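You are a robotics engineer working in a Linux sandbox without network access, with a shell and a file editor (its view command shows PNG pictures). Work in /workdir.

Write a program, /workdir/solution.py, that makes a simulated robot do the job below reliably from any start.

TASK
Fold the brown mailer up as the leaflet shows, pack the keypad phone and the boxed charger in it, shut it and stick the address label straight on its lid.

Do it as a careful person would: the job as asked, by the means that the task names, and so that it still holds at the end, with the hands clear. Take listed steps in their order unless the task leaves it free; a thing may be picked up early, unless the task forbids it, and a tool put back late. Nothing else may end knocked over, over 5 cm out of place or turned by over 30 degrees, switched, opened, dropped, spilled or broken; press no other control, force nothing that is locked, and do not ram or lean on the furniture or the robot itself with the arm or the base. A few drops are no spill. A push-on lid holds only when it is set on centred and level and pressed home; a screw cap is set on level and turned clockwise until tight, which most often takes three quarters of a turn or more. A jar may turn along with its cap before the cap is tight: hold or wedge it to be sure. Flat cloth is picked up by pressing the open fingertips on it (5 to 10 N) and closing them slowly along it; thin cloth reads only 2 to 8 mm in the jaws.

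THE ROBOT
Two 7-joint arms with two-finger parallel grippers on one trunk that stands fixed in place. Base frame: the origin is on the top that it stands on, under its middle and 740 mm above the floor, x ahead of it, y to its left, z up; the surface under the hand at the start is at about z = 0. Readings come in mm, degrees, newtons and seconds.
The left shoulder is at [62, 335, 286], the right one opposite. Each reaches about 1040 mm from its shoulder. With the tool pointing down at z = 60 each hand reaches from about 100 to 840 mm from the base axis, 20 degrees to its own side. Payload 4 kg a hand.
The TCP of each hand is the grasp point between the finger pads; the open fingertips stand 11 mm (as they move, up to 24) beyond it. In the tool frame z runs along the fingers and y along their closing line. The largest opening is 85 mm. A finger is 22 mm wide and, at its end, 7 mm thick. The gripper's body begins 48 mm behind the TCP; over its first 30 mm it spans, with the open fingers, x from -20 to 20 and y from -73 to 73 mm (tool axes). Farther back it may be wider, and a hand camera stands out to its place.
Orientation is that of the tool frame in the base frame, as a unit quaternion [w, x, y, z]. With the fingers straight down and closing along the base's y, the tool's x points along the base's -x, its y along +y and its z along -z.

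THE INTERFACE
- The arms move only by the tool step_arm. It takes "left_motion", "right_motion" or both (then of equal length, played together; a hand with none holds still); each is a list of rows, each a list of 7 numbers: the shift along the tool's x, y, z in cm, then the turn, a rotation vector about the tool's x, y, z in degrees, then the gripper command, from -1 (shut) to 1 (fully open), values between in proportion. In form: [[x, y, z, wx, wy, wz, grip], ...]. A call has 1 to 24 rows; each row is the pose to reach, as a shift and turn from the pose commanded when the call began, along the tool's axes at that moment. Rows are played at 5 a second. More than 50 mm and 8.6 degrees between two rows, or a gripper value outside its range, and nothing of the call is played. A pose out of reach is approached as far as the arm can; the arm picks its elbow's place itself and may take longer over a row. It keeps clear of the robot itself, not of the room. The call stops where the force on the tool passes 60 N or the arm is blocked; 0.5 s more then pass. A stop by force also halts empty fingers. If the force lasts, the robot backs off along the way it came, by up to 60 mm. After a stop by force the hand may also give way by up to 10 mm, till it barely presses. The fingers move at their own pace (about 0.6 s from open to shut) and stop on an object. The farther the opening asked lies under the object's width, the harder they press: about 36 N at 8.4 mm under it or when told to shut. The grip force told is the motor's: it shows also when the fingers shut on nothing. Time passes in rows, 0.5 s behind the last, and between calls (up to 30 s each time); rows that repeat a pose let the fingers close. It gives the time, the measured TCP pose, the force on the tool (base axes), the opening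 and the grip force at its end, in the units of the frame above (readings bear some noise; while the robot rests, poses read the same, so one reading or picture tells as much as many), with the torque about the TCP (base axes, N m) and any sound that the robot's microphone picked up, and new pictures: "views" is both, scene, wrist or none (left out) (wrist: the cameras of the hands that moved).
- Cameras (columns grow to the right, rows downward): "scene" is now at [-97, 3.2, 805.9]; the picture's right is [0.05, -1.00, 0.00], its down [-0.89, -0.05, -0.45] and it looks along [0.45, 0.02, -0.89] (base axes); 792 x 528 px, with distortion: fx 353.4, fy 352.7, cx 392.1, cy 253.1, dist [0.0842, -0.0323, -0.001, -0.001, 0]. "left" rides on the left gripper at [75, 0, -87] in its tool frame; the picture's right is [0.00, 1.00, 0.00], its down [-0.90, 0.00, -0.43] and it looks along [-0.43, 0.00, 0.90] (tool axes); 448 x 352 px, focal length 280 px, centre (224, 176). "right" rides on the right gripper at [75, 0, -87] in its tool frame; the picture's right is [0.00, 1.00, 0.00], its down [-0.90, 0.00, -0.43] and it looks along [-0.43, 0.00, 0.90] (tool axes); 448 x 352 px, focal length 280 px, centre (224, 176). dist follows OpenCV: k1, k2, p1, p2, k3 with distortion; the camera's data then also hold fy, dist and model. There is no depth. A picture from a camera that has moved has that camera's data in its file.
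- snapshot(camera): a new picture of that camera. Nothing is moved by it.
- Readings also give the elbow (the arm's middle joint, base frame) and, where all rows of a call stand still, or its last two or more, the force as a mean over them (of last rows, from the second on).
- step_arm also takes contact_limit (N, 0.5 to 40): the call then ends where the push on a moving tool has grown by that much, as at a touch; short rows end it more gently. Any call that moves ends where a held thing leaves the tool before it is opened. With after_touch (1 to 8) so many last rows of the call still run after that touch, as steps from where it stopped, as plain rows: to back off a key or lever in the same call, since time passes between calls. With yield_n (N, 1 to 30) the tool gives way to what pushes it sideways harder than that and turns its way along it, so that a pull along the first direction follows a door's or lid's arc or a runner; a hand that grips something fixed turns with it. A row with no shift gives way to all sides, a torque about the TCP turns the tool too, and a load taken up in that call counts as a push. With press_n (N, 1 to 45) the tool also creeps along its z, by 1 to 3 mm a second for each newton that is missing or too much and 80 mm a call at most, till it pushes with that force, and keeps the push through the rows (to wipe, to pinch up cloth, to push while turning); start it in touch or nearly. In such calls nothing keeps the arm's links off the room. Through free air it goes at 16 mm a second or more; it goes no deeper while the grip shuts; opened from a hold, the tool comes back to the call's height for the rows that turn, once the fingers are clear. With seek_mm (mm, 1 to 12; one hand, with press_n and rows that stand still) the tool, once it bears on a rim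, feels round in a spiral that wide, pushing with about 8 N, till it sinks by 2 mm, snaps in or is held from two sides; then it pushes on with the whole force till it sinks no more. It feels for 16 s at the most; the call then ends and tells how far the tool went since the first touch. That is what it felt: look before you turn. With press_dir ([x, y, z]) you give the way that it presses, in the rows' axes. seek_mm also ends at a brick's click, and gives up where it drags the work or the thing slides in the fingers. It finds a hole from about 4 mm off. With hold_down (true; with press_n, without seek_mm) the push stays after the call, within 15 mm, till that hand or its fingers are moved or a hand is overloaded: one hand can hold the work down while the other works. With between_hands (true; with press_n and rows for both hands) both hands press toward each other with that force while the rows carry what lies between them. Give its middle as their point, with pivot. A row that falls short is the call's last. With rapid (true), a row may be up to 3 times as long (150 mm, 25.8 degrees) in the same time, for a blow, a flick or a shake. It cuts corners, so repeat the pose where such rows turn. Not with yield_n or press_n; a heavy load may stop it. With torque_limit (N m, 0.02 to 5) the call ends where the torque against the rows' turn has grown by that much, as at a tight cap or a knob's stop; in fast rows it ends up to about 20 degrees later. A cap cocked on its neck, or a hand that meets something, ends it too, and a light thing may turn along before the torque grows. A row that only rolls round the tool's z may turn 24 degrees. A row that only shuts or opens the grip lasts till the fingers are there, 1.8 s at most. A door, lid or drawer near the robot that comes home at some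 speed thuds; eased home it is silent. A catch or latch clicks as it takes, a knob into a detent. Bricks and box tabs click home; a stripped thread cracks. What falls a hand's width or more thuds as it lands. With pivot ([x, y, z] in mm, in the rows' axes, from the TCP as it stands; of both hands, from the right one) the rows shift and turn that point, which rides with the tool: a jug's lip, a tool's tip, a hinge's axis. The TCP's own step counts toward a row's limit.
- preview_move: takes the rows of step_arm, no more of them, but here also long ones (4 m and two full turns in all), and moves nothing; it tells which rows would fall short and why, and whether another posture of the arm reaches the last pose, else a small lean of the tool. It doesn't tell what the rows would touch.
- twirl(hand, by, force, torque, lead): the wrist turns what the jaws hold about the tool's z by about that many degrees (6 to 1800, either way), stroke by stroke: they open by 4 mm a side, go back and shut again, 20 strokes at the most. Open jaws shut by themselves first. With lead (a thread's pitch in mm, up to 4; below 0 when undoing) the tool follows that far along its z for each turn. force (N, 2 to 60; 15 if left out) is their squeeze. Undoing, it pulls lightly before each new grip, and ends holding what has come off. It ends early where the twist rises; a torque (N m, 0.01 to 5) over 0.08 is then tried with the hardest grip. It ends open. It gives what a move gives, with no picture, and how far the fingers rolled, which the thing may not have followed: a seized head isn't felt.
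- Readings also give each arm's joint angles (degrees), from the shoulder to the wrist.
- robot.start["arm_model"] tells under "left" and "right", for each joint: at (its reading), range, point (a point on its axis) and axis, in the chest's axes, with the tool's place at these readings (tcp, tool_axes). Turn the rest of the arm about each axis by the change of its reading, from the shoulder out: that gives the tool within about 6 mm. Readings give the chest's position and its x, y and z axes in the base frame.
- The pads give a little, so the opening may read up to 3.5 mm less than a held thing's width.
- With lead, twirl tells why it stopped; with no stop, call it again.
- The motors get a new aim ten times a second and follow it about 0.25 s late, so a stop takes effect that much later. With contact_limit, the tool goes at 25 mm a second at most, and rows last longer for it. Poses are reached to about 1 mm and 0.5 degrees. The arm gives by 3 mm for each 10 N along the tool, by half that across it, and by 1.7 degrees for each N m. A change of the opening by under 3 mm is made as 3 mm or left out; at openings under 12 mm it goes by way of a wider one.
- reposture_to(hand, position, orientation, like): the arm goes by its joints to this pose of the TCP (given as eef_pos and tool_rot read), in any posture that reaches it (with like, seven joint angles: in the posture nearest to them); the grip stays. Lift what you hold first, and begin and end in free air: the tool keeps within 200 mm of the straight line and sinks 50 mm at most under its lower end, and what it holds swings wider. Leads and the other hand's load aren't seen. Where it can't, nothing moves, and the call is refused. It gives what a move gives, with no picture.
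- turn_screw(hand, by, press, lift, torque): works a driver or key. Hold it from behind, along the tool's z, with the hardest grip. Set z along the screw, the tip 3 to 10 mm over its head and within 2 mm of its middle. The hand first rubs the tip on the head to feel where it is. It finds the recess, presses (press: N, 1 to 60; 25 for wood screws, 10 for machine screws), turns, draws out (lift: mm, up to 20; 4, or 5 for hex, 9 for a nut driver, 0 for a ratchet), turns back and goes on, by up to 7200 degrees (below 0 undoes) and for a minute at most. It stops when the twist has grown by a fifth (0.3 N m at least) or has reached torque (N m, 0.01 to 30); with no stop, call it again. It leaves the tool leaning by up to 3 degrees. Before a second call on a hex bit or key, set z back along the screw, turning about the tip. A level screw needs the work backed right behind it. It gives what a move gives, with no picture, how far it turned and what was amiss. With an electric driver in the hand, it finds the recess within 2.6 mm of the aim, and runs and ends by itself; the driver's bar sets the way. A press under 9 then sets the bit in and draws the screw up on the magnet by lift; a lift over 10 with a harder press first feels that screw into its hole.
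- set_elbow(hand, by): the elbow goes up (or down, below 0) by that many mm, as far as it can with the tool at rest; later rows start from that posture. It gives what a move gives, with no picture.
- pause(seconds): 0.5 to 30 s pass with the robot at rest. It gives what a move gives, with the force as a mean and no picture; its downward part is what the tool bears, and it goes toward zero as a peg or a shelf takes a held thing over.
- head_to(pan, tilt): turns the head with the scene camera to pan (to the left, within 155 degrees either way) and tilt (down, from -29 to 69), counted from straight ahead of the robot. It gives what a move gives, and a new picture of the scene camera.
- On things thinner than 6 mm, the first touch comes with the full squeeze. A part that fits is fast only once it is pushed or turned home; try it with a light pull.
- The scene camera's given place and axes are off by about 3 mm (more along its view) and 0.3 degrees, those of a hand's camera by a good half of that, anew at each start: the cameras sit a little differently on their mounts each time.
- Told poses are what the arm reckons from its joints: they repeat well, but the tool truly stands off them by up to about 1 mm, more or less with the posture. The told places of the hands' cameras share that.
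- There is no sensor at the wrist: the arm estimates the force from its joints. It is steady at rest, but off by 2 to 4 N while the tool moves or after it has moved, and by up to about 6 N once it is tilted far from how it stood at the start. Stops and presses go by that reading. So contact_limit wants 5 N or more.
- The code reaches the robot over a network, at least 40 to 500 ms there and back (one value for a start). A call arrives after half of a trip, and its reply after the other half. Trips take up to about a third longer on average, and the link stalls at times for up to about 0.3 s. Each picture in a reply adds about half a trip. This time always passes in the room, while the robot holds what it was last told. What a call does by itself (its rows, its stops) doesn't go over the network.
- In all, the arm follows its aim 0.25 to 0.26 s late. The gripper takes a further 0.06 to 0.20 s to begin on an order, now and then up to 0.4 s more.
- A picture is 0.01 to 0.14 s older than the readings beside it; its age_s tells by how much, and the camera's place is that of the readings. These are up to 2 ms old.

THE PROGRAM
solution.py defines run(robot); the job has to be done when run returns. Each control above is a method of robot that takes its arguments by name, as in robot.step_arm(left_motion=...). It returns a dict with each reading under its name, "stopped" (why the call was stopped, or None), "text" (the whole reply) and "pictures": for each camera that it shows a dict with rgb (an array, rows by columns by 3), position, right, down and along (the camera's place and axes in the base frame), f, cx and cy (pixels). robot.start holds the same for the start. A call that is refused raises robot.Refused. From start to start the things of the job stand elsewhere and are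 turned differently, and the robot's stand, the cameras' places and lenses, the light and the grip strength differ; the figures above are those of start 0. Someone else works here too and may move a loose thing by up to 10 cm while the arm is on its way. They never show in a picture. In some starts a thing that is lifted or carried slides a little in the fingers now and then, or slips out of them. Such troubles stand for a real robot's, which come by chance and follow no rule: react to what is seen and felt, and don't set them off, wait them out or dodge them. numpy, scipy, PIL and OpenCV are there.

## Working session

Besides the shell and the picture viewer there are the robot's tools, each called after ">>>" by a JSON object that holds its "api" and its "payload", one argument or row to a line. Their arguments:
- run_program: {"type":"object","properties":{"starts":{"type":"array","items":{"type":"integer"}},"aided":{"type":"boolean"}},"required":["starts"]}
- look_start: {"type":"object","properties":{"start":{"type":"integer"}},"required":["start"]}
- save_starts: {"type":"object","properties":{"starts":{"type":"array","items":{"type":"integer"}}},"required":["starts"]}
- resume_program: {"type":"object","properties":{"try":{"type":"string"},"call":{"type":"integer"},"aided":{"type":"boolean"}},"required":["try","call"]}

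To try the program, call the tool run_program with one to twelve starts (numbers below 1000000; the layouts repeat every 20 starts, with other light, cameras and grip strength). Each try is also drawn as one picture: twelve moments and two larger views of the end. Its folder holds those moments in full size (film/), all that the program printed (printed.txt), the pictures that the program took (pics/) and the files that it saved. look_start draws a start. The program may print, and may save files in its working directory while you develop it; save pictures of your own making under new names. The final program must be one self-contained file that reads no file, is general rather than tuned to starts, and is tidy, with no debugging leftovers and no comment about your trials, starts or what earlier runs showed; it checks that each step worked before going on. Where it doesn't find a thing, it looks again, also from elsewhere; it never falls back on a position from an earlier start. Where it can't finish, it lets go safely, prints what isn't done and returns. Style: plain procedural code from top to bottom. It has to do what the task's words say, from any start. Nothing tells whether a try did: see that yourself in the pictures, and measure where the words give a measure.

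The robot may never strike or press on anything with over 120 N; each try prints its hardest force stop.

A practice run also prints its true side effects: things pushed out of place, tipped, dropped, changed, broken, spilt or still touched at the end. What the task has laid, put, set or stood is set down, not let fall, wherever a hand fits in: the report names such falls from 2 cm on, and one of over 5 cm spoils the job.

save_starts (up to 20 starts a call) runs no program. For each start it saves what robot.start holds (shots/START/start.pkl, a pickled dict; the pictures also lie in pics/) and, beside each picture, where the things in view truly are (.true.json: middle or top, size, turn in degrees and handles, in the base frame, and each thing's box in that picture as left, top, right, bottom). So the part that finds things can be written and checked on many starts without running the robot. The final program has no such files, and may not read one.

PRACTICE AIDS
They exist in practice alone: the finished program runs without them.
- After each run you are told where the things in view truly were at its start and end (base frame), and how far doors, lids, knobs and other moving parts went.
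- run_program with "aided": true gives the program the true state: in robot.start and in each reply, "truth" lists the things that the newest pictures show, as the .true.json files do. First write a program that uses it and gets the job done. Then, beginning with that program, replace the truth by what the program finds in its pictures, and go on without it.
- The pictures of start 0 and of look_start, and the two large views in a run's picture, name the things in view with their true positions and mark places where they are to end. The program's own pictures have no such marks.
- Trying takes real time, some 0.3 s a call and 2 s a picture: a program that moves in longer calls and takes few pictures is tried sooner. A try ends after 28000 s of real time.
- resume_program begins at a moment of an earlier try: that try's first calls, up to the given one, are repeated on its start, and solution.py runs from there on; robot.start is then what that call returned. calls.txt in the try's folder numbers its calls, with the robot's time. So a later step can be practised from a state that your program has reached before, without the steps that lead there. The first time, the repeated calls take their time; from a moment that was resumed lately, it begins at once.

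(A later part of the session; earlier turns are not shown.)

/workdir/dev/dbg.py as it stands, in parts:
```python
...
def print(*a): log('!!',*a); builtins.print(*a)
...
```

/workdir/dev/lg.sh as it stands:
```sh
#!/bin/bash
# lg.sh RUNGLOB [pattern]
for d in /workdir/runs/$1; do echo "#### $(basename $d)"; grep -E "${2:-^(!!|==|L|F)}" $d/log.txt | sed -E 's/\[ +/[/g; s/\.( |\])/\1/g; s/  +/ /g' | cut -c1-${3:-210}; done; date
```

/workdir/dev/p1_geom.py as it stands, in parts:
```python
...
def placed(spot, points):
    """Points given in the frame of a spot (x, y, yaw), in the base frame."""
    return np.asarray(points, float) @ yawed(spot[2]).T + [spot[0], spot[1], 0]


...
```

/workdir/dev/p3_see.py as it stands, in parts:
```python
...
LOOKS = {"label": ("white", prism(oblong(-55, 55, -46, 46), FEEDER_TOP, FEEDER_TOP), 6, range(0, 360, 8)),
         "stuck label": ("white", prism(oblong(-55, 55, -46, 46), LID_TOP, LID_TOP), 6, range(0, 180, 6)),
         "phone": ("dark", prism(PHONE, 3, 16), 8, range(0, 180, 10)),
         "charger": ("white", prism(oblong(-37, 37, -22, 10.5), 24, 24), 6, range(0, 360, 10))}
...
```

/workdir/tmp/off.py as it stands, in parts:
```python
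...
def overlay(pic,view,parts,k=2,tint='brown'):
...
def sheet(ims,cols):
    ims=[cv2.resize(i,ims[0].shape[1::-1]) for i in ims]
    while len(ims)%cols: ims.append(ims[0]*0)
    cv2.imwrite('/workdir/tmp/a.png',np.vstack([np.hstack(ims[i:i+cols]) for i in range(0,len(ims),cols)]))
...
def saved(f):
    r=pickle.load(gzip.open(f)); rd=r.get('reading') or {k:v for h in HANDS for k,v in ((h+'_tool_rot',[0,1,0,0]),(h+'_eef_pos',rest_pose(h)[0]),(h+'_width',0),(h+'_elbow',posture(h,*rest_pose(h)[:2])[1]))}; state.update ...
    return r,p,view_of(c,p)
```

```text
truly, parts that move: brown mailer right lid wing turns from 90 (shut) to 0 (open) degrees: 0 at the start, -0.2 to 0.4 on the way, -0.1 at the end; brown mailer right back ear turns from 90 (shut) to 0 (open) degrees: 0 at the start, -10.1 to 0.4 on the way, -0.5 at the end; brown mailer lid turns from 90 (shut) to 0 (open) degrees: -0 at the start, -0.6 to 9.8 on the way, -0.4 at the end; brown mailer back wall turns from 90 (shut) to 0 (open) degrees: -0 at the start, -0.1 to 141 on the way, 79 at the end; brown mailer left inner wall turns from 90 (shut) to 0 (open) degrees: 0 at the start, 0 to 110.4 on the way, 58.7 at the end; brown mailer tuck flap turns from 90 (shut) to 0 (open) degrees: -0 at the start, -0 to 141.9 on the way, 83.8 at the end; brown mailer left wall top turns from 90 (shut) to 0 (open) degrees: 0 at the start, 0 to 88.4 on the way, 47.4 at the end; brown mailer left outer wall turns from 90 (shut) to 0 (open) degrees: -0 at the start, -0.1 to 90.5 on the way, 48 at the end
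Trying again: the side wall's tabs did not click home
Stopped: the mailer is not where it was. Not done: folding one side, folding the other side, placing the mailer, packing the phone, packing the charger, shutting the lid, laying the label, pressing the label, clearing the hands.

start 143: the program ran to its end; ended at 378 s after 214 calls; force stops 0; side effects: none; picture: runs/050_start143/film.png
truly, at the start (base frame, mm): brown mailer middle [355.0, -53.0, 2.0], turned -69.0 degrees; keypad phone middle [299.0, 298.0, 8.0], turned -37.0 degrees; brown mailer inside top [359.0, -52.0, 3.0], turned -69.0 degrees; boxed charger middle [102.0, 131.0, 12.0], turned -97.0 degrees; address label middle [252.0, -378.0, 75.0], turned -67.0 degrees; brown mailer right inner wall middle [427.0, -239.0, 2.0], turned to 0.0 degrees (shut 90.0, open 0.0); brown mailer right wall top middle [415.0, -207.0, 2.0], turned to 0.0 degrees (shut 90.0, open 0.0); brown mailer right back ear middle [476.0, -134.0, 2.0], turned to 0.0 degrees (shut 90.0, open 0.0); brown mailer right outer wall middle [402.0, -174.0, 2.0], turned to -0.0 degrees (shut 90.0, open 0.0); brown mailer right lid wing middle [553.0, -95.0, 2.0], turned to 0.0 degrees (shut 90.0, open 0.0); brown mailer right front ear middle [320.0, -194.0, 2.0], turned to -0.0 degrees (shut 90.0, open 0.0); label feeder middle [286.0, -363.0, 38.0], turned -67.0 degrees; brown mailer left back ear middle [391.0, 88.0, 2.0], turned to 0.0 degrees (shut 90.0, open 0.0); brown mailer back wall middle [435.0, -22.0, 2.0], turned to -0.0 degrees (shut 90.0, open 0.0); brown mailer left outer wall middle [308.0, 68.0, 2.0], turned to -0.0 degrees (shut 90.0, open 0.0); brown mailer left wall top middle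 [296.0, 101.0, 2.0], turned to 0.0 degrees (shut 90.0, open 0.0)
truly, at the end (base frame, mm): brown mailer middle [439.0, -239.0, 2.0], turned 104.0 degrees; keypad phone middle [299.0, 298.0, 8.0], turned -37.0 degrees; brown mailer inside top [435.0, -240.0, 3.0], turned 104.0 degrees; boxed charger middle [102.0, 131.0, 12.0], turned -97.0 degrees; address label middle [252.0, -378.0, 75.0], turned -67.0 degrees; brown mailer right front ear middle [468.0, -110.0, 31.0], turned to -1.1 degrees (shut 90.0, open 0.0); brown mailer front wall middle [497.0, -225.0, 32.0], turned to 79.2 degrees (shut 90.0, open 0.0); brown mailer left inner wall middle [467.0, -350.0, 74.0], turned to 58.6 degrees (shut 90.0, open 0.0); brown mailer left lid wing middle [388.0, -366.0, 114.0], turned to 1.4 degrees (shut 90.0, open 0.0); brown mailer tuck flap middle [374.0, -256.0, 175.0], turned to 82.0 degrees (shut 90.0, open 0.0); brown mailer left wall top middle [473.0, -374.0, 53.0], turned to 37.2 degrees (shut 90.0, open 0.0); brown mailer right outer wall middle [407.0, -113.0, 2.0], turned to 0.2 degrees (shut 90.0, open 0.0); brown mailer right lid wing middle [334.0, -153.0, 114.0], turned to 0.3 degrees (shut 90.0, open 0.0); brown mailer left front ear middle [497.0, -323.0, 36.0], turned to 89.5 degrees (shut 90.0, open 0.0); brown mailer lid middle [361.0, -259.0, 114.0], turned to -0.5 degrees (shut 90.0, open 0.0); brown mailer right back ear middle [350.0, -139.0, 31.0], turned to -0.7 degrees (shut 90.0, open 0.0)
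truly, parts that move: brown mailer right inner wall turns from 90 (shut) to 0 (open) degrees: 0 at the start, 0 to 1 on the way, 0.7 at the end; brown mailer right wall top turns from 90 (shut) to 0 (open) degrees: 0 at the start, -0.9 to 0 on the way, -0.5 at the end; brown mailer right back ear turns from 90 (shut) to 0 (open) degrees: 0 at the start, -6.6 to 0.2 on the way, -0.7 at the end; brown mailer right outer wall turns from 90 (shut) to 0 (open) degrees: -0 at the start, -0.1 to 1.6 on the way, 0.2 at the end; brown mailer right lid wing turns from 90 (shut) to 0 (open) degrees: 0 at the start, 0 to 0.3 on the way, 0.3 at the end; brown mailer right front ear turns from 90 (shut) to 0 (open) degrees: -0 at the start, -2.1 to -0 on the way, -1.1 at the end; brown mailer left back ear turns from 90 (shut) to 0 (open) degrees: 0 at the start, -0.8 to 156.8 on the way, 88.5 at the end; brown mailer back wall turns from 90 (shut) to 0 (open) degrees: -0 at the start, -0 to 139.1 on the way, 79.6 at the end
Trying again: the fold did not set: [('front ear', -1)]
Stopped: the side wall's tabs did not click home. Not done: folding one side, folding the other side, placing the mailer, packing the phone, packing the charger, shutting the lid, laying the label, pressing the label, clearing the hands.

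start 144: the program ran to its end; ended at 405 s after 218 calls; force stops 0; side effects: none; picture: runs/050_start144/film.png
truly, at the start (base frame, mm): brown mailer middle [258.0, 10.0, 2.0], turned -80.0 degrees; keypad phone middle [281.0, 338.0, 8.0], turned 35.0 degrees; brown mailer inside top [262.0, 11.0, 3.0], turned -80.0 degrees; boxed charger middle [425.0, 373.0, 12.0], turned 54.0 degrees; address label middle [351.0, -319.0, 75.0], turned -78.0 degrees; leaflet middle [641.0, 415.0, 133.0], turned -90.0 degrees; brown mailer right lid wing middle [443.0, -71.0, 2.0], turned to 0.0 degrees (shut 90.0, open 0.0); brown mailer right back ear middle [360.0, -93.0, 2.0], turned to 0.0 degrees (shut 90.0, open 0.0); brown mailer lid middle [425.0, 38.0, 2.0], turned to -0.0 degrees (shut 90.0, open 0.0); brown mailer tuck flap middle [504.0, 51.0, 2.0], turned to -0.0 degrees (shut 90.0, open 0.0); brown mailer back wall middle [342.0, 24.0, 2.0], turned to -0.0 degrees (shut 90.0, open 0.0); brown mailer right outer wall middle [279.0, -118.0, 2.0], turned to -0.0 degrees (shut 90.0, open 0.0); brown mailer right wall top middle [285.0, -153.0, 2.0], turned to 0.0 degrees (shut 90.0, open 0.0); brown mailer right inner wall middle [291.0, -186.0, 2.0], turned to 0.0 degrees (shut 90.0, open 0.0); label feeder middle [387.0, -311.0, 38.0], turned -78.0 degrees; brown mailer left lid wing middle [407.0, 147.0, 2.0], turned to 0.0 degrees (shut 90.0, open 0.0)
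truly, at the end (base frame, mm): brown mailer middle [423.0, 90.0, 2.0], turned 122.0 degrees; keypad phone middle [281.0, 338.0, 8.0], turned 35.0 degrees; brown mailer inside top [419.0, 88.0, 3.0], turned 122.0 degrees; boxed charger middle [425.0, 373.0, 12.0], turned 54.0 degrees; address label middle [351.0, -319.0, 75.0], turned -78.0 degrees; brown mailer right front ear middle [409.0, 222.0, 31.0], turned to -0.6 degrees (shut 90.0, open 0.0); brown mailer front wall middle [472.0, 121.0, 32.0], turned to 80.9 degrees (shut 90.0, open 0.0); brown mailer left inner wall middle [483.0, -5.0, 72.0], turned to 66.5 degrees (shut 90.0, open 0.0); brown mailer left lid wing middle [409.0, -49.0, 113.0], turned to 1.4 degrees (shut 90.0, open 0.0); brown mailer tuck flap middle [359.0, 50.0, 174.0], turned to 82.6 degrees (shut 90.0, open 0.0); brown mailer left wall top middle [497.0, -28.0, 53.0], turned to 33.6 degrees (shut 90.0, open 0.0); brown mailer right outer wall middle [353.0, 200.0, 2.0], turned to 0.1 degrees (shut 90.0, open 0.0); brown mailer left front ear middle [503.0, 29.0, 35.0], turned to 90.2 degrees (shut 90.0, open 0.0); brown mailer right lid wing middle [291.0, 137.0, 113.0], turned to 0.4 degrees (shut 90.0, open 0.0); brown mailer right back ear middle [306.0, 157.0, 30.0], turned to -0.7 degrees (shut 90.0, open 0.0); brown mailer lid middle [349.0, 44.0, 112.0], turned to 0.4 degrees (shut 90.0, open 0.0)
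truly, parts that move: brown mailer right lid wing turns from 90 (shut) to 0 (open) degrees: 0 at the start, 0 to 0.5 on the way, 0.4 at the end; brown mailer right back ear turns from 90 (shut) to 0 (open) degrees: 0 at the start, -5.7 to 0.3 on the way, -0.7 at the end; brown mailer lid turns from 90 (shut) to 0 (open) degrees: -0 at the start, -0.1 to 9.6 on the way, 0.4 at the end; brown mailer tuck flap turns from 90 (shut) to 0 (open) degrees: -0 at the start, -0 to 141.3 on the way, 82.6 at the end; brown mailer back wall turns from 90 (shut) to 0 (open) degrees: -0 at the start, -0.1 to 138.5 on the way, 72.4 at the end; brown mailer right outer wall turns from 90 (shut) to 0 (open) degrees: -0 at the start, -0.1 to 1.3 on the way, 0.1 at the end; brown mailer right wall top turns from 90 (shut) to 0 (open) degrees: 0 at the start, -0.8 to 0 on the way, -0 at the end; brown mailer right inner wall turns from 90 (shut) to 0 (open) degrees: 0 at the start, 0 to 0.9 on the way, 0.7 at the end
Trying again: the fold did not set: [('front ear', -1)]
Stopped: the side wall's tabs did not click home. Not done: folding one side, folding the other side, placing the mailer, packing the phone, packing the charger, shutting the lid, laying the label, pressing the label, clearing the hands.

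start 145: the program ran to its end; ended at 440 s after 221 calls; force stops 0; side effects: none; picture: runs/050_start145/film.png
truly, at the start (base frame, mm): brown mailer middle [344.0, 218.0, 2.0], turned -84.0 degrees; keypad phone middle [167.0, 581.0, 8.0], turned 146.0 degrees; brown mailer inside top [348.0, 219.0, 3.0], turned -84.0 degrees; boxed charger middle [375.0, 647.0, 12.0], turned -42.0 degrees; address label middle [240.0, -131.0, 75.0], turned -54.0 degrees; brown mailer right inner wall middle [365.0, 20.0, 2.0], turned to 0.0 degrees (shut 90.0, open 0.0); brown mailer right wall top middle [362.0, 55.0, 2.0], turned to 0.0 degrees (shut 90.0, open 0.0); brown mailer right outer wall middle [358.0, 89.0, 2.0], turned to -0.0 degrees (shut 90.0, open 0.0); label feeder middle [270.0, -109.0, 38.0], turned -54.0 degrees; brown mailer right back ear middle [440.0, 109.0, 2.0], turned to 0.0 degrees (shut 90.0, open 0.0); brown mailer right front ear middle [273.0, 91.0, 2.0], turned to -0.0 degrees (shut 90.0, open 0.0); brown mailer right lid wing middle [525.0, 127.0, 2.0], turned to 0.0 degrees (shut 90.0, open 0.0); brown mailer back wall middle [429.0, 228.0, 2.0], turned to -0.0 degrees (shut 90.0, open 0.0); brown mailer front wall middle [259.0, 209.0, 2.0], turned to 0.0 degrees (shut 90.0, open 0.0); brown mailer lid middle [513.0, 237.0, 2.0], turned to -0.0 degrees (shut 90.0, open 0.0); brown mailer left inner wall middle [323.0, 416.0, 2.0], turned to 0.0 degrees (shut 90.0, open 0.0)
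truly, at the end (base frame, mm): brown mailer middle [454.0, -16.0, 2.0], turned 91.0 degrees; keypad phone middle [167.0, 581.0, 8.0], turned 146.0 degrees; brown mailer inside top [450.0, -16.0, 3.0], turned 91.0 degrees; address label middle [240.0, -131.0, 75.0], turned -54.0 degrees; brown mailer tuck flap middle [388.0, -17.0, 173.0], turned to 85.0 degrees (shut 90.0, open 0.0); brown mailer left lid wing middle [376.0, -127.0, 114.0], turned to 1.4 degrees (shut 90.0, open 0.0); brown mailer left inner wall middle [456.0, -128.0, 72.0], turned to 57.9 degrees (shut 90.0, open 0.0); brown mailer right front ear middle [512.0, 104.0, 31.0], turned to -1.0 degrees (shut 90.0, open 0.0); brown mailer left wall top middle [457.0, -155.0, 53.0], turned to 42.5 degrees (shut 90.0, open 0.0); brown mailer front wall middle [514.0, -15.0, 32.0], turned to 79.7 degrees (shut 90.0, open 0.0); brown mailer right lid wing middle [372.0, 93.0, 114.0], turned to 0.2 degrees (shut 90.0, open 0.0); brown mailer lid middle [374.0, -17.0, 114.0], turned to -0.4 degrees (shut 90.0, open 0.0); brown mailer left outer wall middle [456.0, -135.0, 26.0], turned to 49.3 degrees (shut 90.0, open 0.0); brown mailer left front ear middle [492.0, -110.0, 35.0], turned to 89.4 degrees (shut 90.0, open 0.0); brown mailer left back ear middle [418.0, -112.0, 36.0], turned to 87.5 degrees (shut 90.0, open 0.0); brown mailer right outer wall middle [452.0, 114.0, 2.0], turned to 0.2 degrees (shut 90.0, open 0.0)
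truly, parts that move: brown mailer right inner wall turns from 90 (shut) to 0 (open) degrees: 0 at the start, 0 to 0.9 on the way, 0.7 at the end; brown mailer right wall top turns from 90 (shut) to 0 (open) degrees: 0 at the start, -0.8 to 0.3 on the way, 0.3 at the end; brown mailer right outer wall turns from 90 (shut) to 0 (open) degrees: -0 at the start, -0 to 1.6 on the way, 0.2 at the end; brown mailer right back ear turns from 90 (shut) to 0 (open) degrees: 0 at the start, -7.4 to 0.2 on the way, -0.8 at the end; brown mailer right front ear turns from 90 (shut) to 0 (open) degrees: -0 at the start, -2.8 to -0 on the way, -1 at the end; brown mailer right lid wing turns from 90 (shut) to 0 (open) degrees: 0 at the start, 0 to 0.2 on the way, 0.2 at the end; brown mailer back wall turns from 90 (shut) to 0 (open) degrees: -0 at the start, -0.2 to 139.7 on the way, 76.8 at the end; brown mailer front wall turns from 90 (shut) to 0 (open) degrees: 0 at the start, 0 to 135.9 on the way, 79.7 at the end
Trying again: the side wall's tabs did not click home
Stopped: the mailer is not where it was. Not done: folding one side, folding the other side, placing the mailer, packing the phone, packing the charger, shutting the lid, laying the label, pressing the label, clearing the hands.

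start 146: the program ran to its end; ended at 325 s after 158 calls; force stops 1, the hardest at 60 N; side effects: none; picture: runs/050_start146/film.png
truly, at the start (base frame, mm): brown mailer middle [347.0, -177.0, 2.0], turned -128.0 degrees; keypad phone middle [174.0, 26.0, 8.0], turned 175.0 degrees; brown mailer inside top [351.0, -180.0, 3.0], turned -128.0 degrees; boxed charger middle [369.0, 63.0, 12.0], turned -30.0 degrees; address label middle [191.0, -515.0, 75.0], turned -89.0 degrees; brown mailer right lid wing middle [412.0, -369.0, 2.0], turned to 0.0 degrees (shut 90.0, open 0.0); label feeder middle [228.0, -515.0, 38.0], turned -89.0 degrees; brown mailer right back ear middle [339.0, -323.0, 2.0], turned to 0.0 degrees (shut 90.0, open 0.0); brown mailer tuck flap middle [543.0, -333.0, 2.0], turned to -0.0 degrees (shut 90.0, open 0.0); brown mailer lid middle [480.0, -283.0, 2.0], turned to -0.0 degrees (shut 90.0, open 0.0); brown mailer left front ear middle [355.0, -32.0, 2.0], turned to -0.0 degrees (shut 90.0, open 0.0); brown mailer left outer wall middle [428.0, -76.0, 2.0], turned to -0.0 degrees (shut 90.0, open 0.0); brown mailer left wall top middle [450.0, -48.0, 2.0], turned to 0.0 degrees (shut 90.0, open 0.0); brown mailer left inner wall middle [471.0, -21.0, 2.0], turned to 0.0 degrees (shut 90.0, open 0.0); brown mailer back wall middle [415.0, -231.0, 2.0], turned to -0.0 degrees (shut 90.0, open 0.0); brown mailer right wall top middle [245.0, -306.0, 2.0], turned to 0.0 degrees (shut 90.0, open 0.0)
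truly, at the end (base frame, mm): brown mailer middle [366.0, -118.0, 12.0], turned 0.0 degrees; keypad phone middle [289.0, 361.0, 8.0], turned -31.0 degrees; brown mailer inside top [366.0, -114.0, 13.0], turned 0.0 degrees; boxed charger middle [451.0, 361.0, 12.0], turned -180.0 degrees; address label middle [182.0, -517.0, 75.0], turned -82.0 degrees; brown mailer front wall middle [367.0, -171.0, 54.0], turned to 80.3 degrees (shut 90.0, open 0.0); brown mailer tuck flap middle [365.0, 108.0, 29.0], turned to 77.4 degrees (shut 90.0, open 0.0); brown mailer left front ear middle [248.0, -172.0, 53.0], turned to -0.6 degrees (shut 90.0, open 0.0); brown mailer back wall middle [366.0, -34.0, 2.0], turned to 11.0 degrees (shut 90.0, open 0.0); brown mailer left outer wall middle [236.0, -119.0, 12.0], turned to 0.1 degrees (shut 90.0, open 0.0); brown mailer right outer wall middle [496.0, -117.0, 12.0], turned to 0.1 degrees (shut 90.0, open 0.0); brown mailer lid middle [365.0, 50.0, 2.0], turned to 0.3 degrees (shut 90.0, open 0.0); brown mailer left back ear middle [247.0, -36.0, 2.0], turned to 0.2 degrees (shut 90.0, open 0.0); brown mailer right back ear middle [485.0, -34.0, 2.0], turned to 1.2 degrees (shut 90.0, open 0.0); brown mailer left wall top middle [202.0, -119.0, 12.0], turned to 0.1 degrees (shut 90.0, open 0.0); brown mailer right wall top middle [531.0, -117.0, 12.0], turned to 0.4 degrees (shut 90.0, open 0.0)
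truly, parts that move: brown mailer right lid wing turns from 90 (shut) to 0 (open) degrees: 0 at the start, 0 to 1.4 on the way, 1.3 at the end; brown mailer right back ear turns from 90 (shut) to 0 (open) degrees: 0 at the start, 0 to 1.4 on the way, 1.2 at the end; brown mailer tuck flap turns from 90 (shut) to 0 (open) degrees: -0 at the start, -0 to 142.5 on the way, 77.4 at the end; brown mailer lid turns from 90 (shut) to 0 (open) degrees: -0 at the start, -0 to 3 on the way, 0.3 at the end; brown mailer left front ear turns from 90 (shut) to 0 (open) degrees: -0 at the start, -7.9 to 0.2 on the way, -0.6 at the end; brown mailer left outer wall turns from 90 (shut) to 0 (open) degrees: -0 at the start, -0.2 to 0.3 on the way, 0.1 at the end; brown mailer left wall top turns from 90 (shut) to 0 (open) degrees: 0 at the start, 0 to 0.1 on the way, 0.1 at the end; brown mailer left inner wall turns from 90 (shut) to 0 (open) degrees: 0 at the start, 0 to 0.1 on the way, 0.1 at the end
Trying again: a pose was out of reach
Trying again: stopped in row 1 (right hand): the force on the tool passed its limit at 60 N (the readings are from after the stop); the commanded pose is now the measured one
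Stopped: stopped in row 4 (left hand): the arm was blocked; the commanded pose is now the measured one. Not done: raising the lid, folding the back wall, folding one side, folding the other side, placing the mailer, packing the phone, packing the charger, shutting the lid, laying the label, pressing the label, clearing the hands.

start 147: the program ran to its end; ended at 329 s after 202 calls; force stops 0; side effects: none; picture: runs/050_start147/film.png
truly, at the start (base frame, mm): brown mailer middle [287.0, 155.0, 2.0], turned 9.0 degrees; keypad phone middle [501.0, 317.0, 8.0], turned 97.0 degrees; brown mailer inside top [286.0, 159.0, 3.0], turned 9.0 degrees; boxed charger middle [543.0, 492.0, 12.0], turned 147.0 degrees; address label middle [158.0, -158.0, 75.0], turned -157.0 degrees; brown mailer right front ear middle [417.0, 90.0, 2.0], turned to -0.0 degrees (shut 90.0, open 0.0); brown mailer front wall middle [300.0, 70.0, 2.0], turned to 0.0 degrees (shut 90.0, open 0.0); brown mailer right outer wall middle [415.0, 175.0, 2.0], turned to -0.0 degrees (shut 90.0, open 0.0); brown mailer right wall top middle [450.0, 180.0, 2.0], turned to 0.0 degrees (shut 90.0, open 0.0); brown mailer right inner wall middle [484.0, 186.0, 2.0], turned to 0.0 degrees (shut 90.0, open 0.0); brown mailer left front ear middle [183.0, 53.0, 2.0], turned to -0.0 degrees (shut 90.0, open 0.0); brown mailer right back ear middle [391.0, 256.0, 2.0], turned to 0.0 degrees (shut 90.0, open 0.0); brown mailer back wall middle [274.0, 239.0, 2.0], turned to -0.0 degrees (shut 90.0, open 0.0); brown mailer left outer wall middle [159.0, 134.0, 2.0], turned to -0.0 degrees (shut 90.0, open 0.0); brown mailer right lid wing middle [370.0, 339.0, 2.0], turned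 to 0.0 degrees (shut 90.0, open 0.0); brown mailer left wall top middle [124.0, 129.0, 2.0], turned to 0.0 degrees (shut 90.0, open 0.0)
truly, at the end (base frame, mm): brown mailer middle [336.0, 274.0, 2.0], turned 102.0 degrees; keypad phone middle [411.0, 501.0, 8.0], turned 88.0 degrees; brown mailer inside top [332.0, 273.0, 3.0], turned 102.0 degrees; address label middle [158.0, -158.0, 75.0], turned -157.0 degrees; brown mailer left inner wall middle [377.0, 79.0, 2.0], turned to 0.0 degrees (shut 90.0, open 0.0); brown mailer left wall top middle [370.0, 112.0, 2.0], turned to 0.0 degrees (shut 90.0, open 0.0); brown mailer left outer wall middle [362.0, 147.0, 2.0], turned to 0.0 degrees (shut 90.0, open 0.0); brown mailer left back ear middle [299.0, 145.0, 30.0], turned to -0.8 degrees (shut 90.0, open 0.0); brown mailer right front ear middle [369.0, 402.0, 31.0], turned to -0.6 degrees (shut 90.0, open 0.0); brown mailer front wall middle [393.0, 286.0, 32.0], turned to 81.1 degrees (shut 90.0, open 0.0); brown mailer left front ear middle [389.0, 190.0, 35.0], turned to 93.8 degrees (shut 90.0, open 0.0); brown mailer left lid wing middle [276.0, 149.0, 113.0], turned to 0.6 degrees (shut 90.0, open 0.0); brown mailer right outer wall middle [309.0, 401.0, 2.0], turned to 0.1 degrees (shut 90.0, open 0.0); brown mailer right lid wing middle [230.0, 364.0, 113.0], turned to 0.2 degrees (shut 90.0, open 0.0); brown mailer tuck flap middle [265.0, 259.0, 174.0], turned to 82.9 degrees (shut 90.0, open 0.0); brown mailer lid middle [253.0, 256.0, 113.0], turned to 0.4 degrees (shut 90.0, open 0.0)
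truly, parts that move: brown mailer right front ear turns from 90 (shut) to 0 (open) degrees: -0 at the start, -7.7 to -0 on the way, -0.6 at the end; brown mailer front wall turns from 90 (shut) to 0 (open) degrees: 0 at the start, 0 to 138.6 on the way, 81.1 at the end; brown mailer right outer wall turns from 90 (shut) to 0 (open) degrees: -0 at the start, -0 to 0.4 on the way, 0.1 at the end; brown mailer right wall top turns from 90 (shut) to 0 (open) degrees: 0 at the start, -0.8 to 0 on the way, -0.7 at the end; brown mailer right inner wall turns from 90 (shut) to 0 (open) degrees: 0 at the start, 0 to 0.8 on the way, 0.6 at the end; brown mailer left front ear turns from 90 (shut) to 0 (open) degrees: -0 at the start, -7.7 to 162.2 on the way, 93.8 at the end; brown mailer right back ear turns from 90 (shut) to 0 (open) degrees: 0 at the start, -6.1 to 0.3 on the way, -0.8 at the end; brown mailer back wall turns from 90 (shut) to 0 (open) degrees: -0 at the start, -0.2 to 138.7 on the way, 73.8 at the end
Trying again: stopped in row 5 (right hand): the arm was blocked (upper arm on something outside); the commanded pose is now the measured one
Stopped: stopped in row 5 (right hand): the arm was blocked (upper arm on something outside); the commanded pose is now the measured one. Not done: folding one side, folding the other side, placing the mailer, packing the phone, packing the charger, shutting the lid, laying the label, pressing the label, clearing the hands.

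start 148: the program ran to its end; ended at 367 s after 207 calls; force stops 0; side effects: none; picture: runs/050_start148/film.png
truly, at the start (base frame, mm): brown mailer middle [434.0, 13.0, 2.0], turned 87.0 degrees; keypad phone middle [169.0, 229.0, 8.0], turned 85.0 degrees; brown mailer inside top [430.0, 14.0, 3.0], turned 87.0 degrees; boxed charger middle [396.0, 405.0, 12.0], turned 147.0 degrees; address label middle [288.0, -317.0, 75.0], turned -65.0 degrees; leaflet middle [622.0, 394.0, 133.0], turned -90.0 degrees; brown mailer left outer wall middle [428.0, -117.0, 2.0], turned to -0.0 degrees (shut 90.0, open 0.0); brown mailer left wall top middle [426.0, -151.0, 2.0], turned to 0.0 degrees (shut 90.0, open 0.0); brown mailer right inner wall middle [443.0, 212.0, 2.0], turned to 0.0 degrees (shut 90.0, open 0.0); brown mailer left front ear middle [513.0, -109.0, 2.0], turned to -0.0 degrees (shut 90.0, open 0.0); brown mailer left inner wall middle [425.0, -186.0, 2.0], turned to 0.0 degrees (shut 90.0, open 0.0); brown mailer left back ear middle [344.0, -101.0, 2.0], turned to 0.0 degrees (shut 90.0, open 0.0); brown mailer right wall top middle [441.0, 178.0, 2.0], turned to 0.0 degrees (shut 90.0, open 0.0); brown mailer front wall middle [519.0, 9.0, 2.0], turned to 0.0 degrees (shut 90.0, open 0.0); brown mailer back wall middle [348.0, 17.0, 2.0], turned to -0.0 degrees (shut 90.0, open 0.0); brown mailer right front ear middle [523.0, 128.0, 2.0], turned to -0.0 degrees (shut 90.0, open 0.0)
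truly, at the end (base frame, mm): brown mailer middle [498.0, -191.0, 2.0], turned 92.0 degrees; brown mailer inside top [494.0, -192.0, 3.0], turned 92.0 degrees; boxed charger middle [396.0, 405.0, 12.0], turned 147.0 degrees; address label middle [288.0, -317.0, 75.0], turned -65.0 degrees; brown mailer front wall middle [557.0, -189.0, 32.0], turned to 80.4 degrees (shut 90.0, open 0.0); brown mailer right front ear middle [552.0, -70.0, 31.0], turned to -0.8 degrees (shut 90.0, open 0.0); brown mailer right outer wall middle [493.0, -61.0, 2.0], turned to 0.1 degrees (shut 90.0, open 0.0); brown mailer right lid wing middle [408.0, -85.0, 113.0], turned to 0.3 degrees (shut 90.0, open 0.0); brown mailer left lid wing middle [416.0, -305.0, 113.0], turned to 0.3 degrees (shut 90.0, open 0.0); brown mailer lid middle [412.0, -195.0, 112.0], turned to 0.1 degrees (shut 90.0, open 0.0); brown mailer back wall middle [435.0, -194.0, 32.0], turned to 73.8 degrees (shut 90.0, open 0.0); brown mailer right back ear middle [431.0, -75.0, 30.0], turned to -0.8 degrees (shut 90.0, open 0.0); brown mailer tuck flap middle [423.0, -194.0, 174.0], turned to 82.7 degrees (shut 90.0, open 0.0); brown mailer right wall top middle [491.0, -27.0, 2.0], turned to -0.7 degrees (shut 90.0, open 0.0); brown mailer left front ear middle [537.0, -283.0, 35.0], turned to 93.4 degrees (shut 90.0, open 0.0); brown mailer right inner wall middle [490.0, 8.0, 2.0], turned to 0.7 degrees (shut 90.0, open 0.0)
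truly, parts that move: brown mailer left outer wall turns from 90 (shut) to 0 (open) degrees: -0 at the start, -0 to 0.3 on the way, 0 at the end; brown mailer left wall top turns from 90 (shut) to 0 (open) degrees: 0 at the start, 0 to 0 on the way, -0 at the end; brown mailer right inner wall turns from 90 (shut) to 0 (open) degrees: 0 at the start, 0 to 0.9 on the way, 0.7 at the end; brown mailer left front ear turns from 90 (shut) to 0 (open) degrees: -0 at the start, -5.3 to 158.6 on the way, 93.4 at the end; brown mailer left inner wall turns from 90 (shut) to 0 (open) degrees: 0 at the start, 0 to 0 on the way, -0 at the end; brown mailer left back ear turns from 90 (shut) to 0 (open) degrees: 0 at the start, -0.8 to 0.3 on the way, -0.8 at the end; brown mailer right wall top turns from 90 (shut) to 0 (open) degrees: 0 at the start, -0.8 to 0 on the way, -0.7 at the end; brown mailer front wall turns from 90 (shut) to 0 (open) degrees: 0 at the start, 0 to 137.5 on the way, 80.4 at the end
Trying again: the fold did not set: [('front ear', -1)]
Stopped: the fold did not set: [('front ear', -1)]. Not done: folding one side, folding the other side, placing the mailer, packing the phone, packing the charger, shutting the lid, laying the label, pressing the label, clearing the hands.

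start 149: the program ran to its end; ended at 201 s after 116 calls; force stops 0; side effects: none; picture: runs/050_start149/film.png
truly, at the start (base frame, mm): brown mailer middle [289.0, -53.0, 2.0], turned 6.0 degrees; keypad phone middle [301.0, 284.0, 8.0], turned -151.0 degrees; brown mailer inside top [288.0, -49.0, 3.0], turned 6.0 degrees; boxed charger middle [430.0, 212.0, 12.0], turned 46.0 degrees; address label middle [436.0, -305.0, 75.0], turned -102.0 degrees; label feeder middle [472.0, -313.0, 38.0], turned -102.0 degrees; brown mailer right front ear middle [415.0, -125.0, 2.0], turned to -0.0 degrees (shut 90.0, open 0.0); brown mailer right inner wall middle [487.0, -33.0, 2.0], turned to 0.0 degrees (shut 90.0, open 0.0); brown mailer right wall top middle [453.0, -36.0, 2.0], turned to 0.0 degrees (shut 90.0, open 0.0); brown mailer right outer wall middle [418.0, -40.0, 2.0], turned to -0.0 degrees (shut 90.0, open 0.0); leaflet middle [620.0, 261.0, 133.0], turned -91.0 degrees; brown mailer front wall middle [297.0, -138.0, 2.0], turned to 0.0 degrees (shut 90.0, open 0.0); brown mailer right lid wing middle [381.0, 127.0, 2.0], turned to 0.0 degrees (shut 90.0, open 0.0); brown mailer right back ear middle [398.0, 43.0, 2.0], turned to 0.0 degrees (shut 90.0, open 0.0); brown mailer tuck flap middle [263.0, 195.0, 2.0], turned to -0.0 degrees (shut 90.0, open 0.0); brown mailer lid middle [271.0, 115.0, 2.0], turned to -0.0 degrees (shut 90.0, open 0.0)
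truly, at the end (base frame, mm): brown mailer middle [351.0, -136.0, 2.0], turned 0.0 degrees; keypad phone middle [388.0, 275.0, 8.0], turned -156.0 degrees; brown mailer inside top [351.0, -132.0, 3.0], turned 0.0 degrees; boxed charger middle [430.0, 212.0, 12.0], turned 46.0 degrees; address label middle [436.0, -305.0, 75.0], turned -102.0 degrees; brown mailer front wall middle [351.0, -195.0, 32.0], turned to 80.2 degrees (shut 90.0, open 0.0); brown mailer tuck flap middle [350.0, 50.0, 115.0], turned to 82.2 degrees (shut 90.0, open 0.0); brown mailer right front ear middle [470.0, -195.0, 31.0], turned to -0.8 degrees (shut 90.0, open 0.0); label feeder middle [472.0, -313.0, 38.0], turned -102.0 degrees; brown mailer left front ear middle [232.0, -196.0, 31.0], turned to -0.8 degrees (shut 90.0, open 0.0); brown mailer lid middle [350.0, 17.0, 62.0], turned to 0.8 degrees (shut 90.0, open 0.0); brown mailer left lid wing middle [240.0, 17.0, 62.0], turned to 0.4 degrees (shut 90.0, open 0.0); brown mailer right outer wall middle [481.0, -135.0, 2.0], turned to 0.1 degrees (shut 90.0, open 0.0); brown mailer back wall middle [350.0, -54.0, 18.0], turned to 31.0 degrees (shut 90.0, open 0.0); brown mailer right wall top middle [516.0, -135.0, 2.0], turned to 0.0 degrees (shut 90.0, open 0.0); brown mailer left outer wall middle [221.0, -136.0, 2.0], turned to 0.1 degrees (shut 90.0, open 0.0)
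truly, parts that move: brown mailer right front ear turns from 90 (shut) to 0 (open) degrees: -0 at the start, -5.5 to -0 on the way, -0.8 at the end; brown mailer right inner wall turns from 90 (shut) to 0 (open) degrees: 0 at the start, 0 to 0 on the way, -0 at the end; brown mailer right wall top turns from 90 (shut) to 0 (open) degrees: 0 at the start, 0 to 0 on the way, 0 at the end; brown mailer right outer wall turns from 90 (shut) to 0 (open) degrees: -0 at the start, -0 to 0.1 on the way, 0.1 at the end; brown mailer front wall turns from 90 (shut) to 0 (open) degrees: 0 at the start, 0 to 137.5 on the way, 80.2 at the end; brown mailer right lid wing turns from 90 (shut) to 0 (open) degrees: 0 at the start, 0 to 0.2 on the way, 0.2 at the end; brown mailer right back ear turns from 90 (shut) to 0 (open) degrees: 0 at the start, 0 to 0.1 on the way, 0.1 at the end; brown mailer tuck flap turns from 90 (shut) to 0 (open) degrees: -0 at the start, -0 to 140.4 on the way, 82.2 at the end
Trying again: the phone is not where it was
Stopped: the fingers did not close on the phone. Not done: folding the back wall, folding one side, folding the other side, placing the mailer, packing the phone, packing the charger, shutting the lid, laying the label, pressing the label, clearing the hands.
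```

```bash
cd /workdir; dev/lg.sh '050_start14[09]' '^(!!|F|== STEP [2-9])' 170 | tail -32;  dev/lg.sh '050_start142' '.' 175 | sed -n '/STEP 5/,/Trying again/p' | tail -42
```

```text
#### 050_start140
F12 seek label [132 -198 242] 0.42 0:0/0:0/33:0 err[0.4 0.1 -1.2]
F15 seek phone None 0.29 0:0/0:0/13:0 0.29 0:0/0:0/13:0 0.29 0: 0.16 0:0/0:0/2:5 None
F19 seek phone [553 228 62] 0.63 17:1/0:0/18:0 err[-0.4 1.6 -0.2]
F22 seek charger [470 372 203] 1.00 42:0/0:0/12:0 err[0.2 0.7 0.1]
== STEP 2 raising the other end after call 40
F45 pick phone None 0.31 33:62 0.30 45:54 0.30 39:60 0.29 56:20 0.28 26:51 None
!! Trying again: the phone is not where it was
F56 seek phone None 0.37 0:0/0:0/14:0 0.34 0:0/0:0/15:0 0.34 0: 0.16 0:0/0:1/4:3 None
F60 seek phone [553 228 62] 0.63 17:1/0:0/18:0 err[-0.3 1.8 0.2]
F63 pick phone None 0.31 35:60 0.31 34:65 0.31 46:53 0.29 51:18 0.27 30:46 None
!! Stopped: the phone is not where it was Not done: raising the other end, raising the lid, folding the back wall, folding one side, folding the other side, placing the m
#### 050_start149
F12 seek label [435 -306 258] 0.53 0:0/72:0/23:0 err[-0.9 -0.7 -0.4]
F15 seek phone [302 285 30] 0.80 43:0/0:0/22:0 err[1 0.5 0.5]
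F18 seek charger [431 212 46] 1.00 43:0/0:0/14:0 err[1.5 0.3 -0.3]
== STEP 2 raising the other end after call 36
== STEP 3 raising the lid after call 71
== STEP 4 folding the back wall after call 92
F96 pick phone None 0.38 52:26 0.38 56:22 0.37 38:40 0.34 50:28 0.27 18:72 None
!! Trying again: the phone is not where it was
F108 seek phone [304 281 37] 0.79 31:12/0:0/21:1 err[3.4 -3.3 7.6]
F111 pick phone [303 284 29] 0.38 78:0 err[1.5 0 -0.2]
!! Stopped: the fingers did not close on the phone Not done: folding the back wall, folding one side, folding the other side, placing the mailer, packing the phone, packi
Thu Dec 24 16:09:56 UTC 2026
m153 >fold_side t304 L[32 -59 85] F[-1 2 0] w40.0 R[-190 -15 99] F[-1 -0 0] w0.0
L156 fold_side [305 329 100] err[-0.3 -0.7 0.1] 74:0/83:7/91:1 A0.97 TF85 FW80 BW84/79
m157 pinch t306 L[33 -54 29] F[1 -0 -1] w40.0
m158 pinch t307 L[32 -54 28] F[-0 -0 1] w2.9
m159 fold_side t308 L[32 -54 28] F[-1 3 24] w3.2
L162 fold_side [306 329 100] err[1.1 -0.6 -0.3] 33:0/90:7/88:4 A0.97 TF85 FW91 BW83/77
m163 fold_ear t311 R[-173 -6 34] F[-1 -0 0] w0.0
m164 fold_ear t315 R[-67 -30 14] F[-2 2 -1] w0.0
m165 fold_ear t320
m166 fold_ear t322 R[-174 -7 34] F[-2 -1 -1] w0.0
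m167 fold_ear t324 R[-190 -16 100] F[-0 -0 -0] w0.0
L170 fold_ear [306 330 100] err[1.2 -0.1 -0.3] V0.91 34:2/80:6/95:1 A0.97 TF85 FW91 BW82/77 LFE90/94
m171 fold_ear t326 R[-173 9 36] F[-2 0 0] w0.0
m172 fold_ear t331 R[-67 35 22] F[-3 -2 0] w0.0
m173 fold_ear t336
m174 fold_ear t338 R[-173 9 35] F[-3 -1 -1] w0.0
m175 fold_ear t340 R[-190 -16 100] F[-2 -1 -0] w0.0
L178 fold_ear [306 329 100] err[0.4 -1.2 -0.4] V0.83 32:0/106:5/89:1 A0.97 TF85 FW91 BW79/72 LFE90/94 LBE90
m179 raise_side t343 R[-257 -4 7] F[-3 -1 0] w0.0
m180 raise_side t345 L[33 -61 52] F[-1 0 -1] w2.9
m181 raise_side t346 R[-223 -4 6] F[-4 -0 -1] w0.0
m182 raise_side t349 L[32 -54 27] F[-2 1 18] w2.9
m183 raise_side t351 R[-130 -4 104] F[-3 -2 1] w0.0
m184 raise_side t354
m185 raise_side t356 R[-250 0 100] F[-1 -1 -1] w0.0
m186 raise_side t357 R[-189 -15 101] F[-1 0 1] w0.0
L189 raise_side [308 327 98] err[0.8 -1.8 -1.5] V0.93 41:1/62:38/68:14 A0.93 TF85 FW92 BW76/73 LFE90/94 LBE90 LOW30/38
m190 nudge_back_wall t361 R[-112 139 128] F[-0 -1 0] w0.0
m191 nudge_back_wall t365 R[-111 110 127] F[-1 -2 1] w0.0
m192 nudge_back_wall t366 R[-216 60 128] F[-3 -0 -0] w0.0
m193 roll_side t367 R[-250 -0 35] F[-2 -1 0] w0.0
m194 roll_side t370 R[-91 -4 102] F[-3 0 1] w62.7
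m195 roll_side t372 R[-77 -5 73] F[-2 -1 1] w62.4
m196 roll_side t375 R[-87 -4 26] F[1 -0 4] w23.2
m197 roll_side t376 R[-91 -4 28] F[2 0 1] w19.5
m198 roll_side t378 R[-94 -4 31] F[2 1 3] w9.6
m199 roll_side t379 R[-94 -4 28] F[-0 2 -1] w26.4
m200 roll_side t381 R[-95 -5 78] F[0 0 -0] w0.0
m201 roll_side t382 R[-95 -5 70] F[-0 0 3] w0.0
m202 roll_side t384 R[-89 -5 68] F[0 4 21] w0.0
m203 roll_side t385 R[-95 -4 84] F[-0 -1 0] w0.0
!! Trying again: the side wall's tabs did not click home
```

```bash
cd /workdir && grep -l click runs/*/log.txt runs/*/printed.txt 2>/dev/null | tr '\n' ' '; ls old1; grep -n "def roll_side" -A32 old1/p4*.py | head -60
```

```text
runs/029_start19/log.txt runs/030_start19/log.txt runs/032_start19/log.txt runs/050_start141/log.txt runs/050_start142/log.txt runs/050_start143/log.txt runs/050_start144/log.txt runs/050_start145/log.txt runs/050_start141/printed.txt runs/050_start142/printed.txt runs/050_start143/printed.txt runs/050_start144/printed.txt runs/050_start145/printed.txt dbg.py
p0_head.py
p1_geom.py
p2_move.py
p3_see.py
p4_fold.py
p5_pack.py
p6_label.py
352:def roll_side(side):
353-    """Raise an outer wall over the ears and roll its inner wall down against it."""
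354-    hand, gap = hand_at(side), 62
355-    fly({hand: [box(tips([250 * side, 0, z], tool(FRONT, 25 * side))) for z in (110, 35)]})
356-    steps = (20, 15, 25), (32, 25, 25), (46, 35, 25), (60, 40, 20), (72, 42, 14, 20), (84, 44, 7, 40), (93, 48, 0, gap)
357-    move({hand: [box(roller(side, *step)) for step in steps]}, mm=25)
358-    move({hand: [box(roller(side, 93, bend, 0, gap)) for bend in (66, 82)]}, mm=10)
359-    for steps in (((53, 113, 59), (54, 104, 49), (60, 102, 38), (69, 101, 29), (77, 100, 24)), ((82, 101, 28),) * 2, ((94.7, 94.7, 31),)):
360-        move({hand: [box(astride(side, *step)) for step in steps]}, mm=6, may_stop=True)
361-        rep(hand, 'shut'); snap(hand)
362-    move({hand: [box(astride(side, 82, 108, 29))]})
363-    move({hand: [box(astride(side, 82, 108, 78)), box(astride(side, 95, 95, 78))]}, may_stop=True)
364-
365-
366-def seat_tabs(side):
367-    """Press on a rolled wall's top, so that its tabs click into their slots."""
368-    hand = hand_at(side)
369-    move({hand: [box(astride(side, 95, 95, z)) for z in (78, 70)]})
370-    move({hand: [box(astride(side, 95, 95, 52))]}, mm=5)
371-    rep(hand, 'seated')
372-    move({hand: [box(astride(side, 95, 95, 85))]}, mm=16)
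373-    snap(hand)
374-
375-
376-def wing_pusher(side, u, ahead, opening):
377-    """The pose in which the front finger's pad is so far ahead of the upright lid, at the height of its wings."""
378-    c, s = cos_sin(WALL_REST + 3)
379-    R = turn([1, 0, 0], WALL_REST + 3 - 90) @ tool(90 - 90 * side, 55 * side)
380-    return tips(vec(u * side, 54, 1.5) + vec(0, c, s) * 112 + vec(0, -s, c) * (ahead - opening / 2), R, opening)
381-
382-
383-def fold_wing(side):
384-    """Sweep a lid wing forward and in, and squeeze it against the lid till its crease sets."""
```

```bash
cd /workdir && cat > tmp/t3.py <<'E'
exec(open('/workdir/tmp/off.py').read())
ims=[]
for f in ('050_start140/look045','050_start149/look096','050_start149/look111'):
    r,p,v=saved(f'/workdir/runs/{f}.pkl.gz'[:-3]); 
    e=[e for e in r['truth'] if e['name']=='keypad phone'][0]; print(e['centre'],e['yaw'],e.get('size'))
    ims.append(overlay(p,v,placed((*e['centre'][:2],e['yaw']),LOOKS['phone'][1])[None],1,'dark'))
sheet(ims,3)
E
python tmp/t3.py
```

```text
[553.0, 226.0, 8.0] -118.0 [112.0, 47.0, 16.0]
[301.0, 284.0, 8.0] -151.0 [112.0, 47.0, 16.0]
[301.0, 284.0, 8.0] -151.0 [112.0, 47.0, 16.0]
```

View /workdir/tmp/a.png

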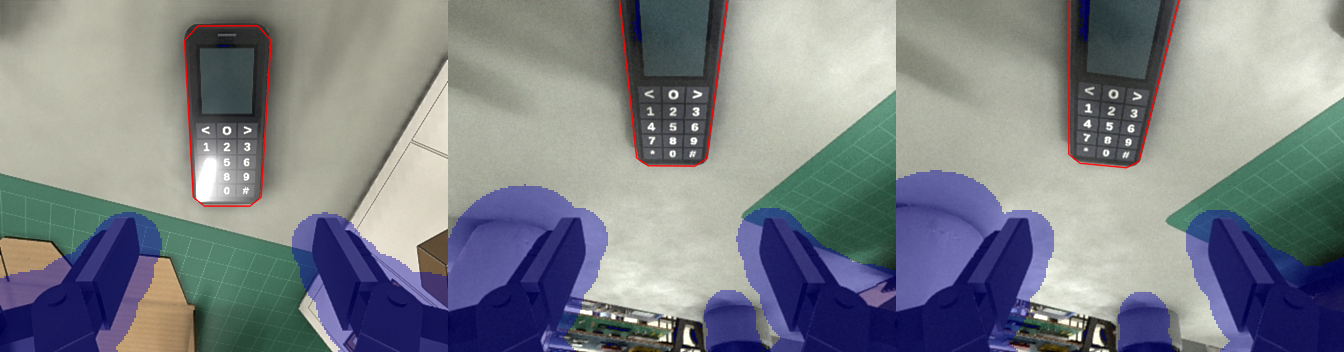

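```bash
cd /workdir && dev/lg.sh '050_start149' '.' 150 | sed -n '/F111/,$p' | head -7; grep -n "" runs/050_start149/calls.txt | sed -n '110,116p' | cut -c1-120; for r in 029_start19 032_start19; do grep -n -B12 -A1 click runs/$r/log.txt | cut -c1-230 | head -16; done
```

```text
F111 pick phone [303 284 29] 0.38 78:0 err[1.5 0 -0.2]
m112 pick t195 L[-72 405 52] F[1 -1 0] w77.6
m113 pick t197 L[-72 405 9] F[-1 -0 1] w77.6
m114 pick t198 L[-73 405 8] F[1 2 -2] w40.3
!! Stopped: the fingers did not close on the phone Not done: folding the back wall, folding one side, folding the other side, placing the mailer, pack
m115 withdraw t199 L[-72 405 10] F[1 2 -2] w54.3
m116 withdraw t201 L[-49 418 80] F[0 0 -2] w54.3
110:110 192.5 s step_arm
111:111 192.6 s snapshot
112:112 194.6 s step_arm
113:113 196.9 s step_arm
114:114 198.2 s step_arm
115:115 199.1 s step_arm
116:116 200.7 s step_arm
1-#226 snap right look BW=83 FW=90 LFE=90 LIW=102 LWT=77 RBE=90 RFE=90 RIW=108 ROW=90 | [419.0, 32.0, 2.0] 91.0 t0
2-#229 top left tip [94.1 -4.2 68. ] F [0.2 1.8 4.2] w 0.0 q [ 20 36 -9 102 1 50 -29] t 345.0
3-['time: 345.0']
4-#230 snap right BW=83 FW=90 LFE=90 LIW=102 LWT=77 RBE=89 RFE=90 RIW=102 ROW=90 | [419.0, 33.0, 2.0] 91.0 t0
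5:#231 step_arm ['heard: click, click']
6-#231 top left tip [93.7 -4.2 67.6] F [ 0.4 3.1 11.2] w 0.0 q [ 20 36 -9 102 1 50 -29] t 345.9
7:['time: 345.9', 'heard: click, click']
8-#232 snap right BW=83 FW=90 LFE=90 LIW=102 LWT=77 RBE=89 RFE=90 RIW=99 ROW=90 | [419.0, 33.0, 2.0] 91.0 t0
1-#220 shut left tip [87.8 -6.1 27. ] F [-1.4 -1.7 5.9] w 22.8 q [ 19 41 -10 103 4 44 -32] t 352.8
2-#221 snap left BW=89 FW=90 LLW=95 LOW=90 LWT=82 RBE=91 RFE=92 RIW=62 ROW=90 RWT=98 | [420.0, 35.0, 2.0] 91.0 t0
3-#222 shut left tip [89.9 -4.8 27.5] F [-3.6 -0.8 0.6] w 21.7 q [ 19 40 -11 103 4 44 -31] t 353.8
4-#223 snap left BW=88 FW=90 LLW=95 LOW=90 LWT=82 RBE=89 RFE=89 RIW=66 ROW=89 RWT=96 | [419.0, 36.0, 2.0] 91.0 t0
5-#224 shut left tip [95.3 -4.8 30.5] F [2.5 0.4 0.9] w 9.1 q [ 18 40 -11 104 4 44 -31] t 355.2
6-#225 snap left BW=87 FW=90 LLW=95 LOW=90 LWT=82 RBE=90 RFE=90 RIW=110 ROW=90 RWT=71 | [418.0, 36.0, 2.0] 91.0 t0
7:#229 step_arm ['heard: click, click']
8-#229 seated left tip [93.3 -5. 66.4] F [ 1.7 6.3 33.6] w 0.0 q [ 18 36 -11 102 3 49 -31] t 360.8
```

```bash
cd /workdir && for r in 029_start19 030_start19; do echo $r; grep -v "^\['time" runs/$r/log.txt | sed -E 's/ q \[.*\] t / t/; s/\| .*//' | grep -B22 -m1 click | cut -c1-130 | tail -14; done; for s in 141 144 145; do dev/lg.sh 050_start$s 'roll_side' 100 | sed -n '5,11p' | cut -d' ' -f3- | tr '\n' '|'; echo; done
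```

```text
029_start19
#226 snap right look BW=83 FW=90 LFE=90 LIW=102 LWT=77 RBE=90 RFE=90 RIW=108 ROW=90 
#229 top left tip [94.1 -4.2 68. ] F [0.2 1.8 4.2] w 0.0 t345.0
#230 snap right BW=83 FW=90 LFE=90 LIW=102 LWT=77 RBE=89 RFE=90 RIW=102 ROW=90 
#231 step_arm ['heard: click, click']
030_start19
#166 step_arm ['heard: click, click']
t404 R[-87 -4 28] F[2 -0 10] w23.6|t405 R[-90 -3 27] F[3 -1 0] w20.8|t406 R[-95 -3 29] F[3 -3 -4] w9.2|t408 R[-95 -5 29] F[2 -2 -1] w26.4|t410 R[-96 -4 78] F[-1 -1 -1] w0.0|t411 R[-95 -4 71] F[-0 -1 4] w0.0|t413 R[-90 -4 69] F[-0 6 28] w0.0|
t388 R[-88 -5 30] F[-2 3 11] w25.9|t390 R[-90 -4 30] F[-0 1 5] w23.1|t392 R[-95 -3 30] F[0 -0 -3] w11.2|t393 R[-92 -5 33] F[3 0 3] w26.2|t396 R[-94 -4 78] F[1 -0 -1] w0.0|t397 R[-94 -5 71] F[1 -1 2] w0.0|t398 R[-91 -5 70] F[2 8 28] w0.0|
t392 R[-87 -4 26] F[1 -1 5] w22.1|t393 R[-90 -4 28] F[2 -1 3] w19.1|t394 R[-93 -4 30] F[3 -1 2] w9.2|t396 R[-94 -4 29] F[2 -2 1] w26.5|t398 R[-94 -4 78] F[1 -0 2] w0.0|t400 R[-94 -5 70] F[1 -2 1] w0.0|t401 R[-91 -5 68] F[-0 6 30] w0.0|
```

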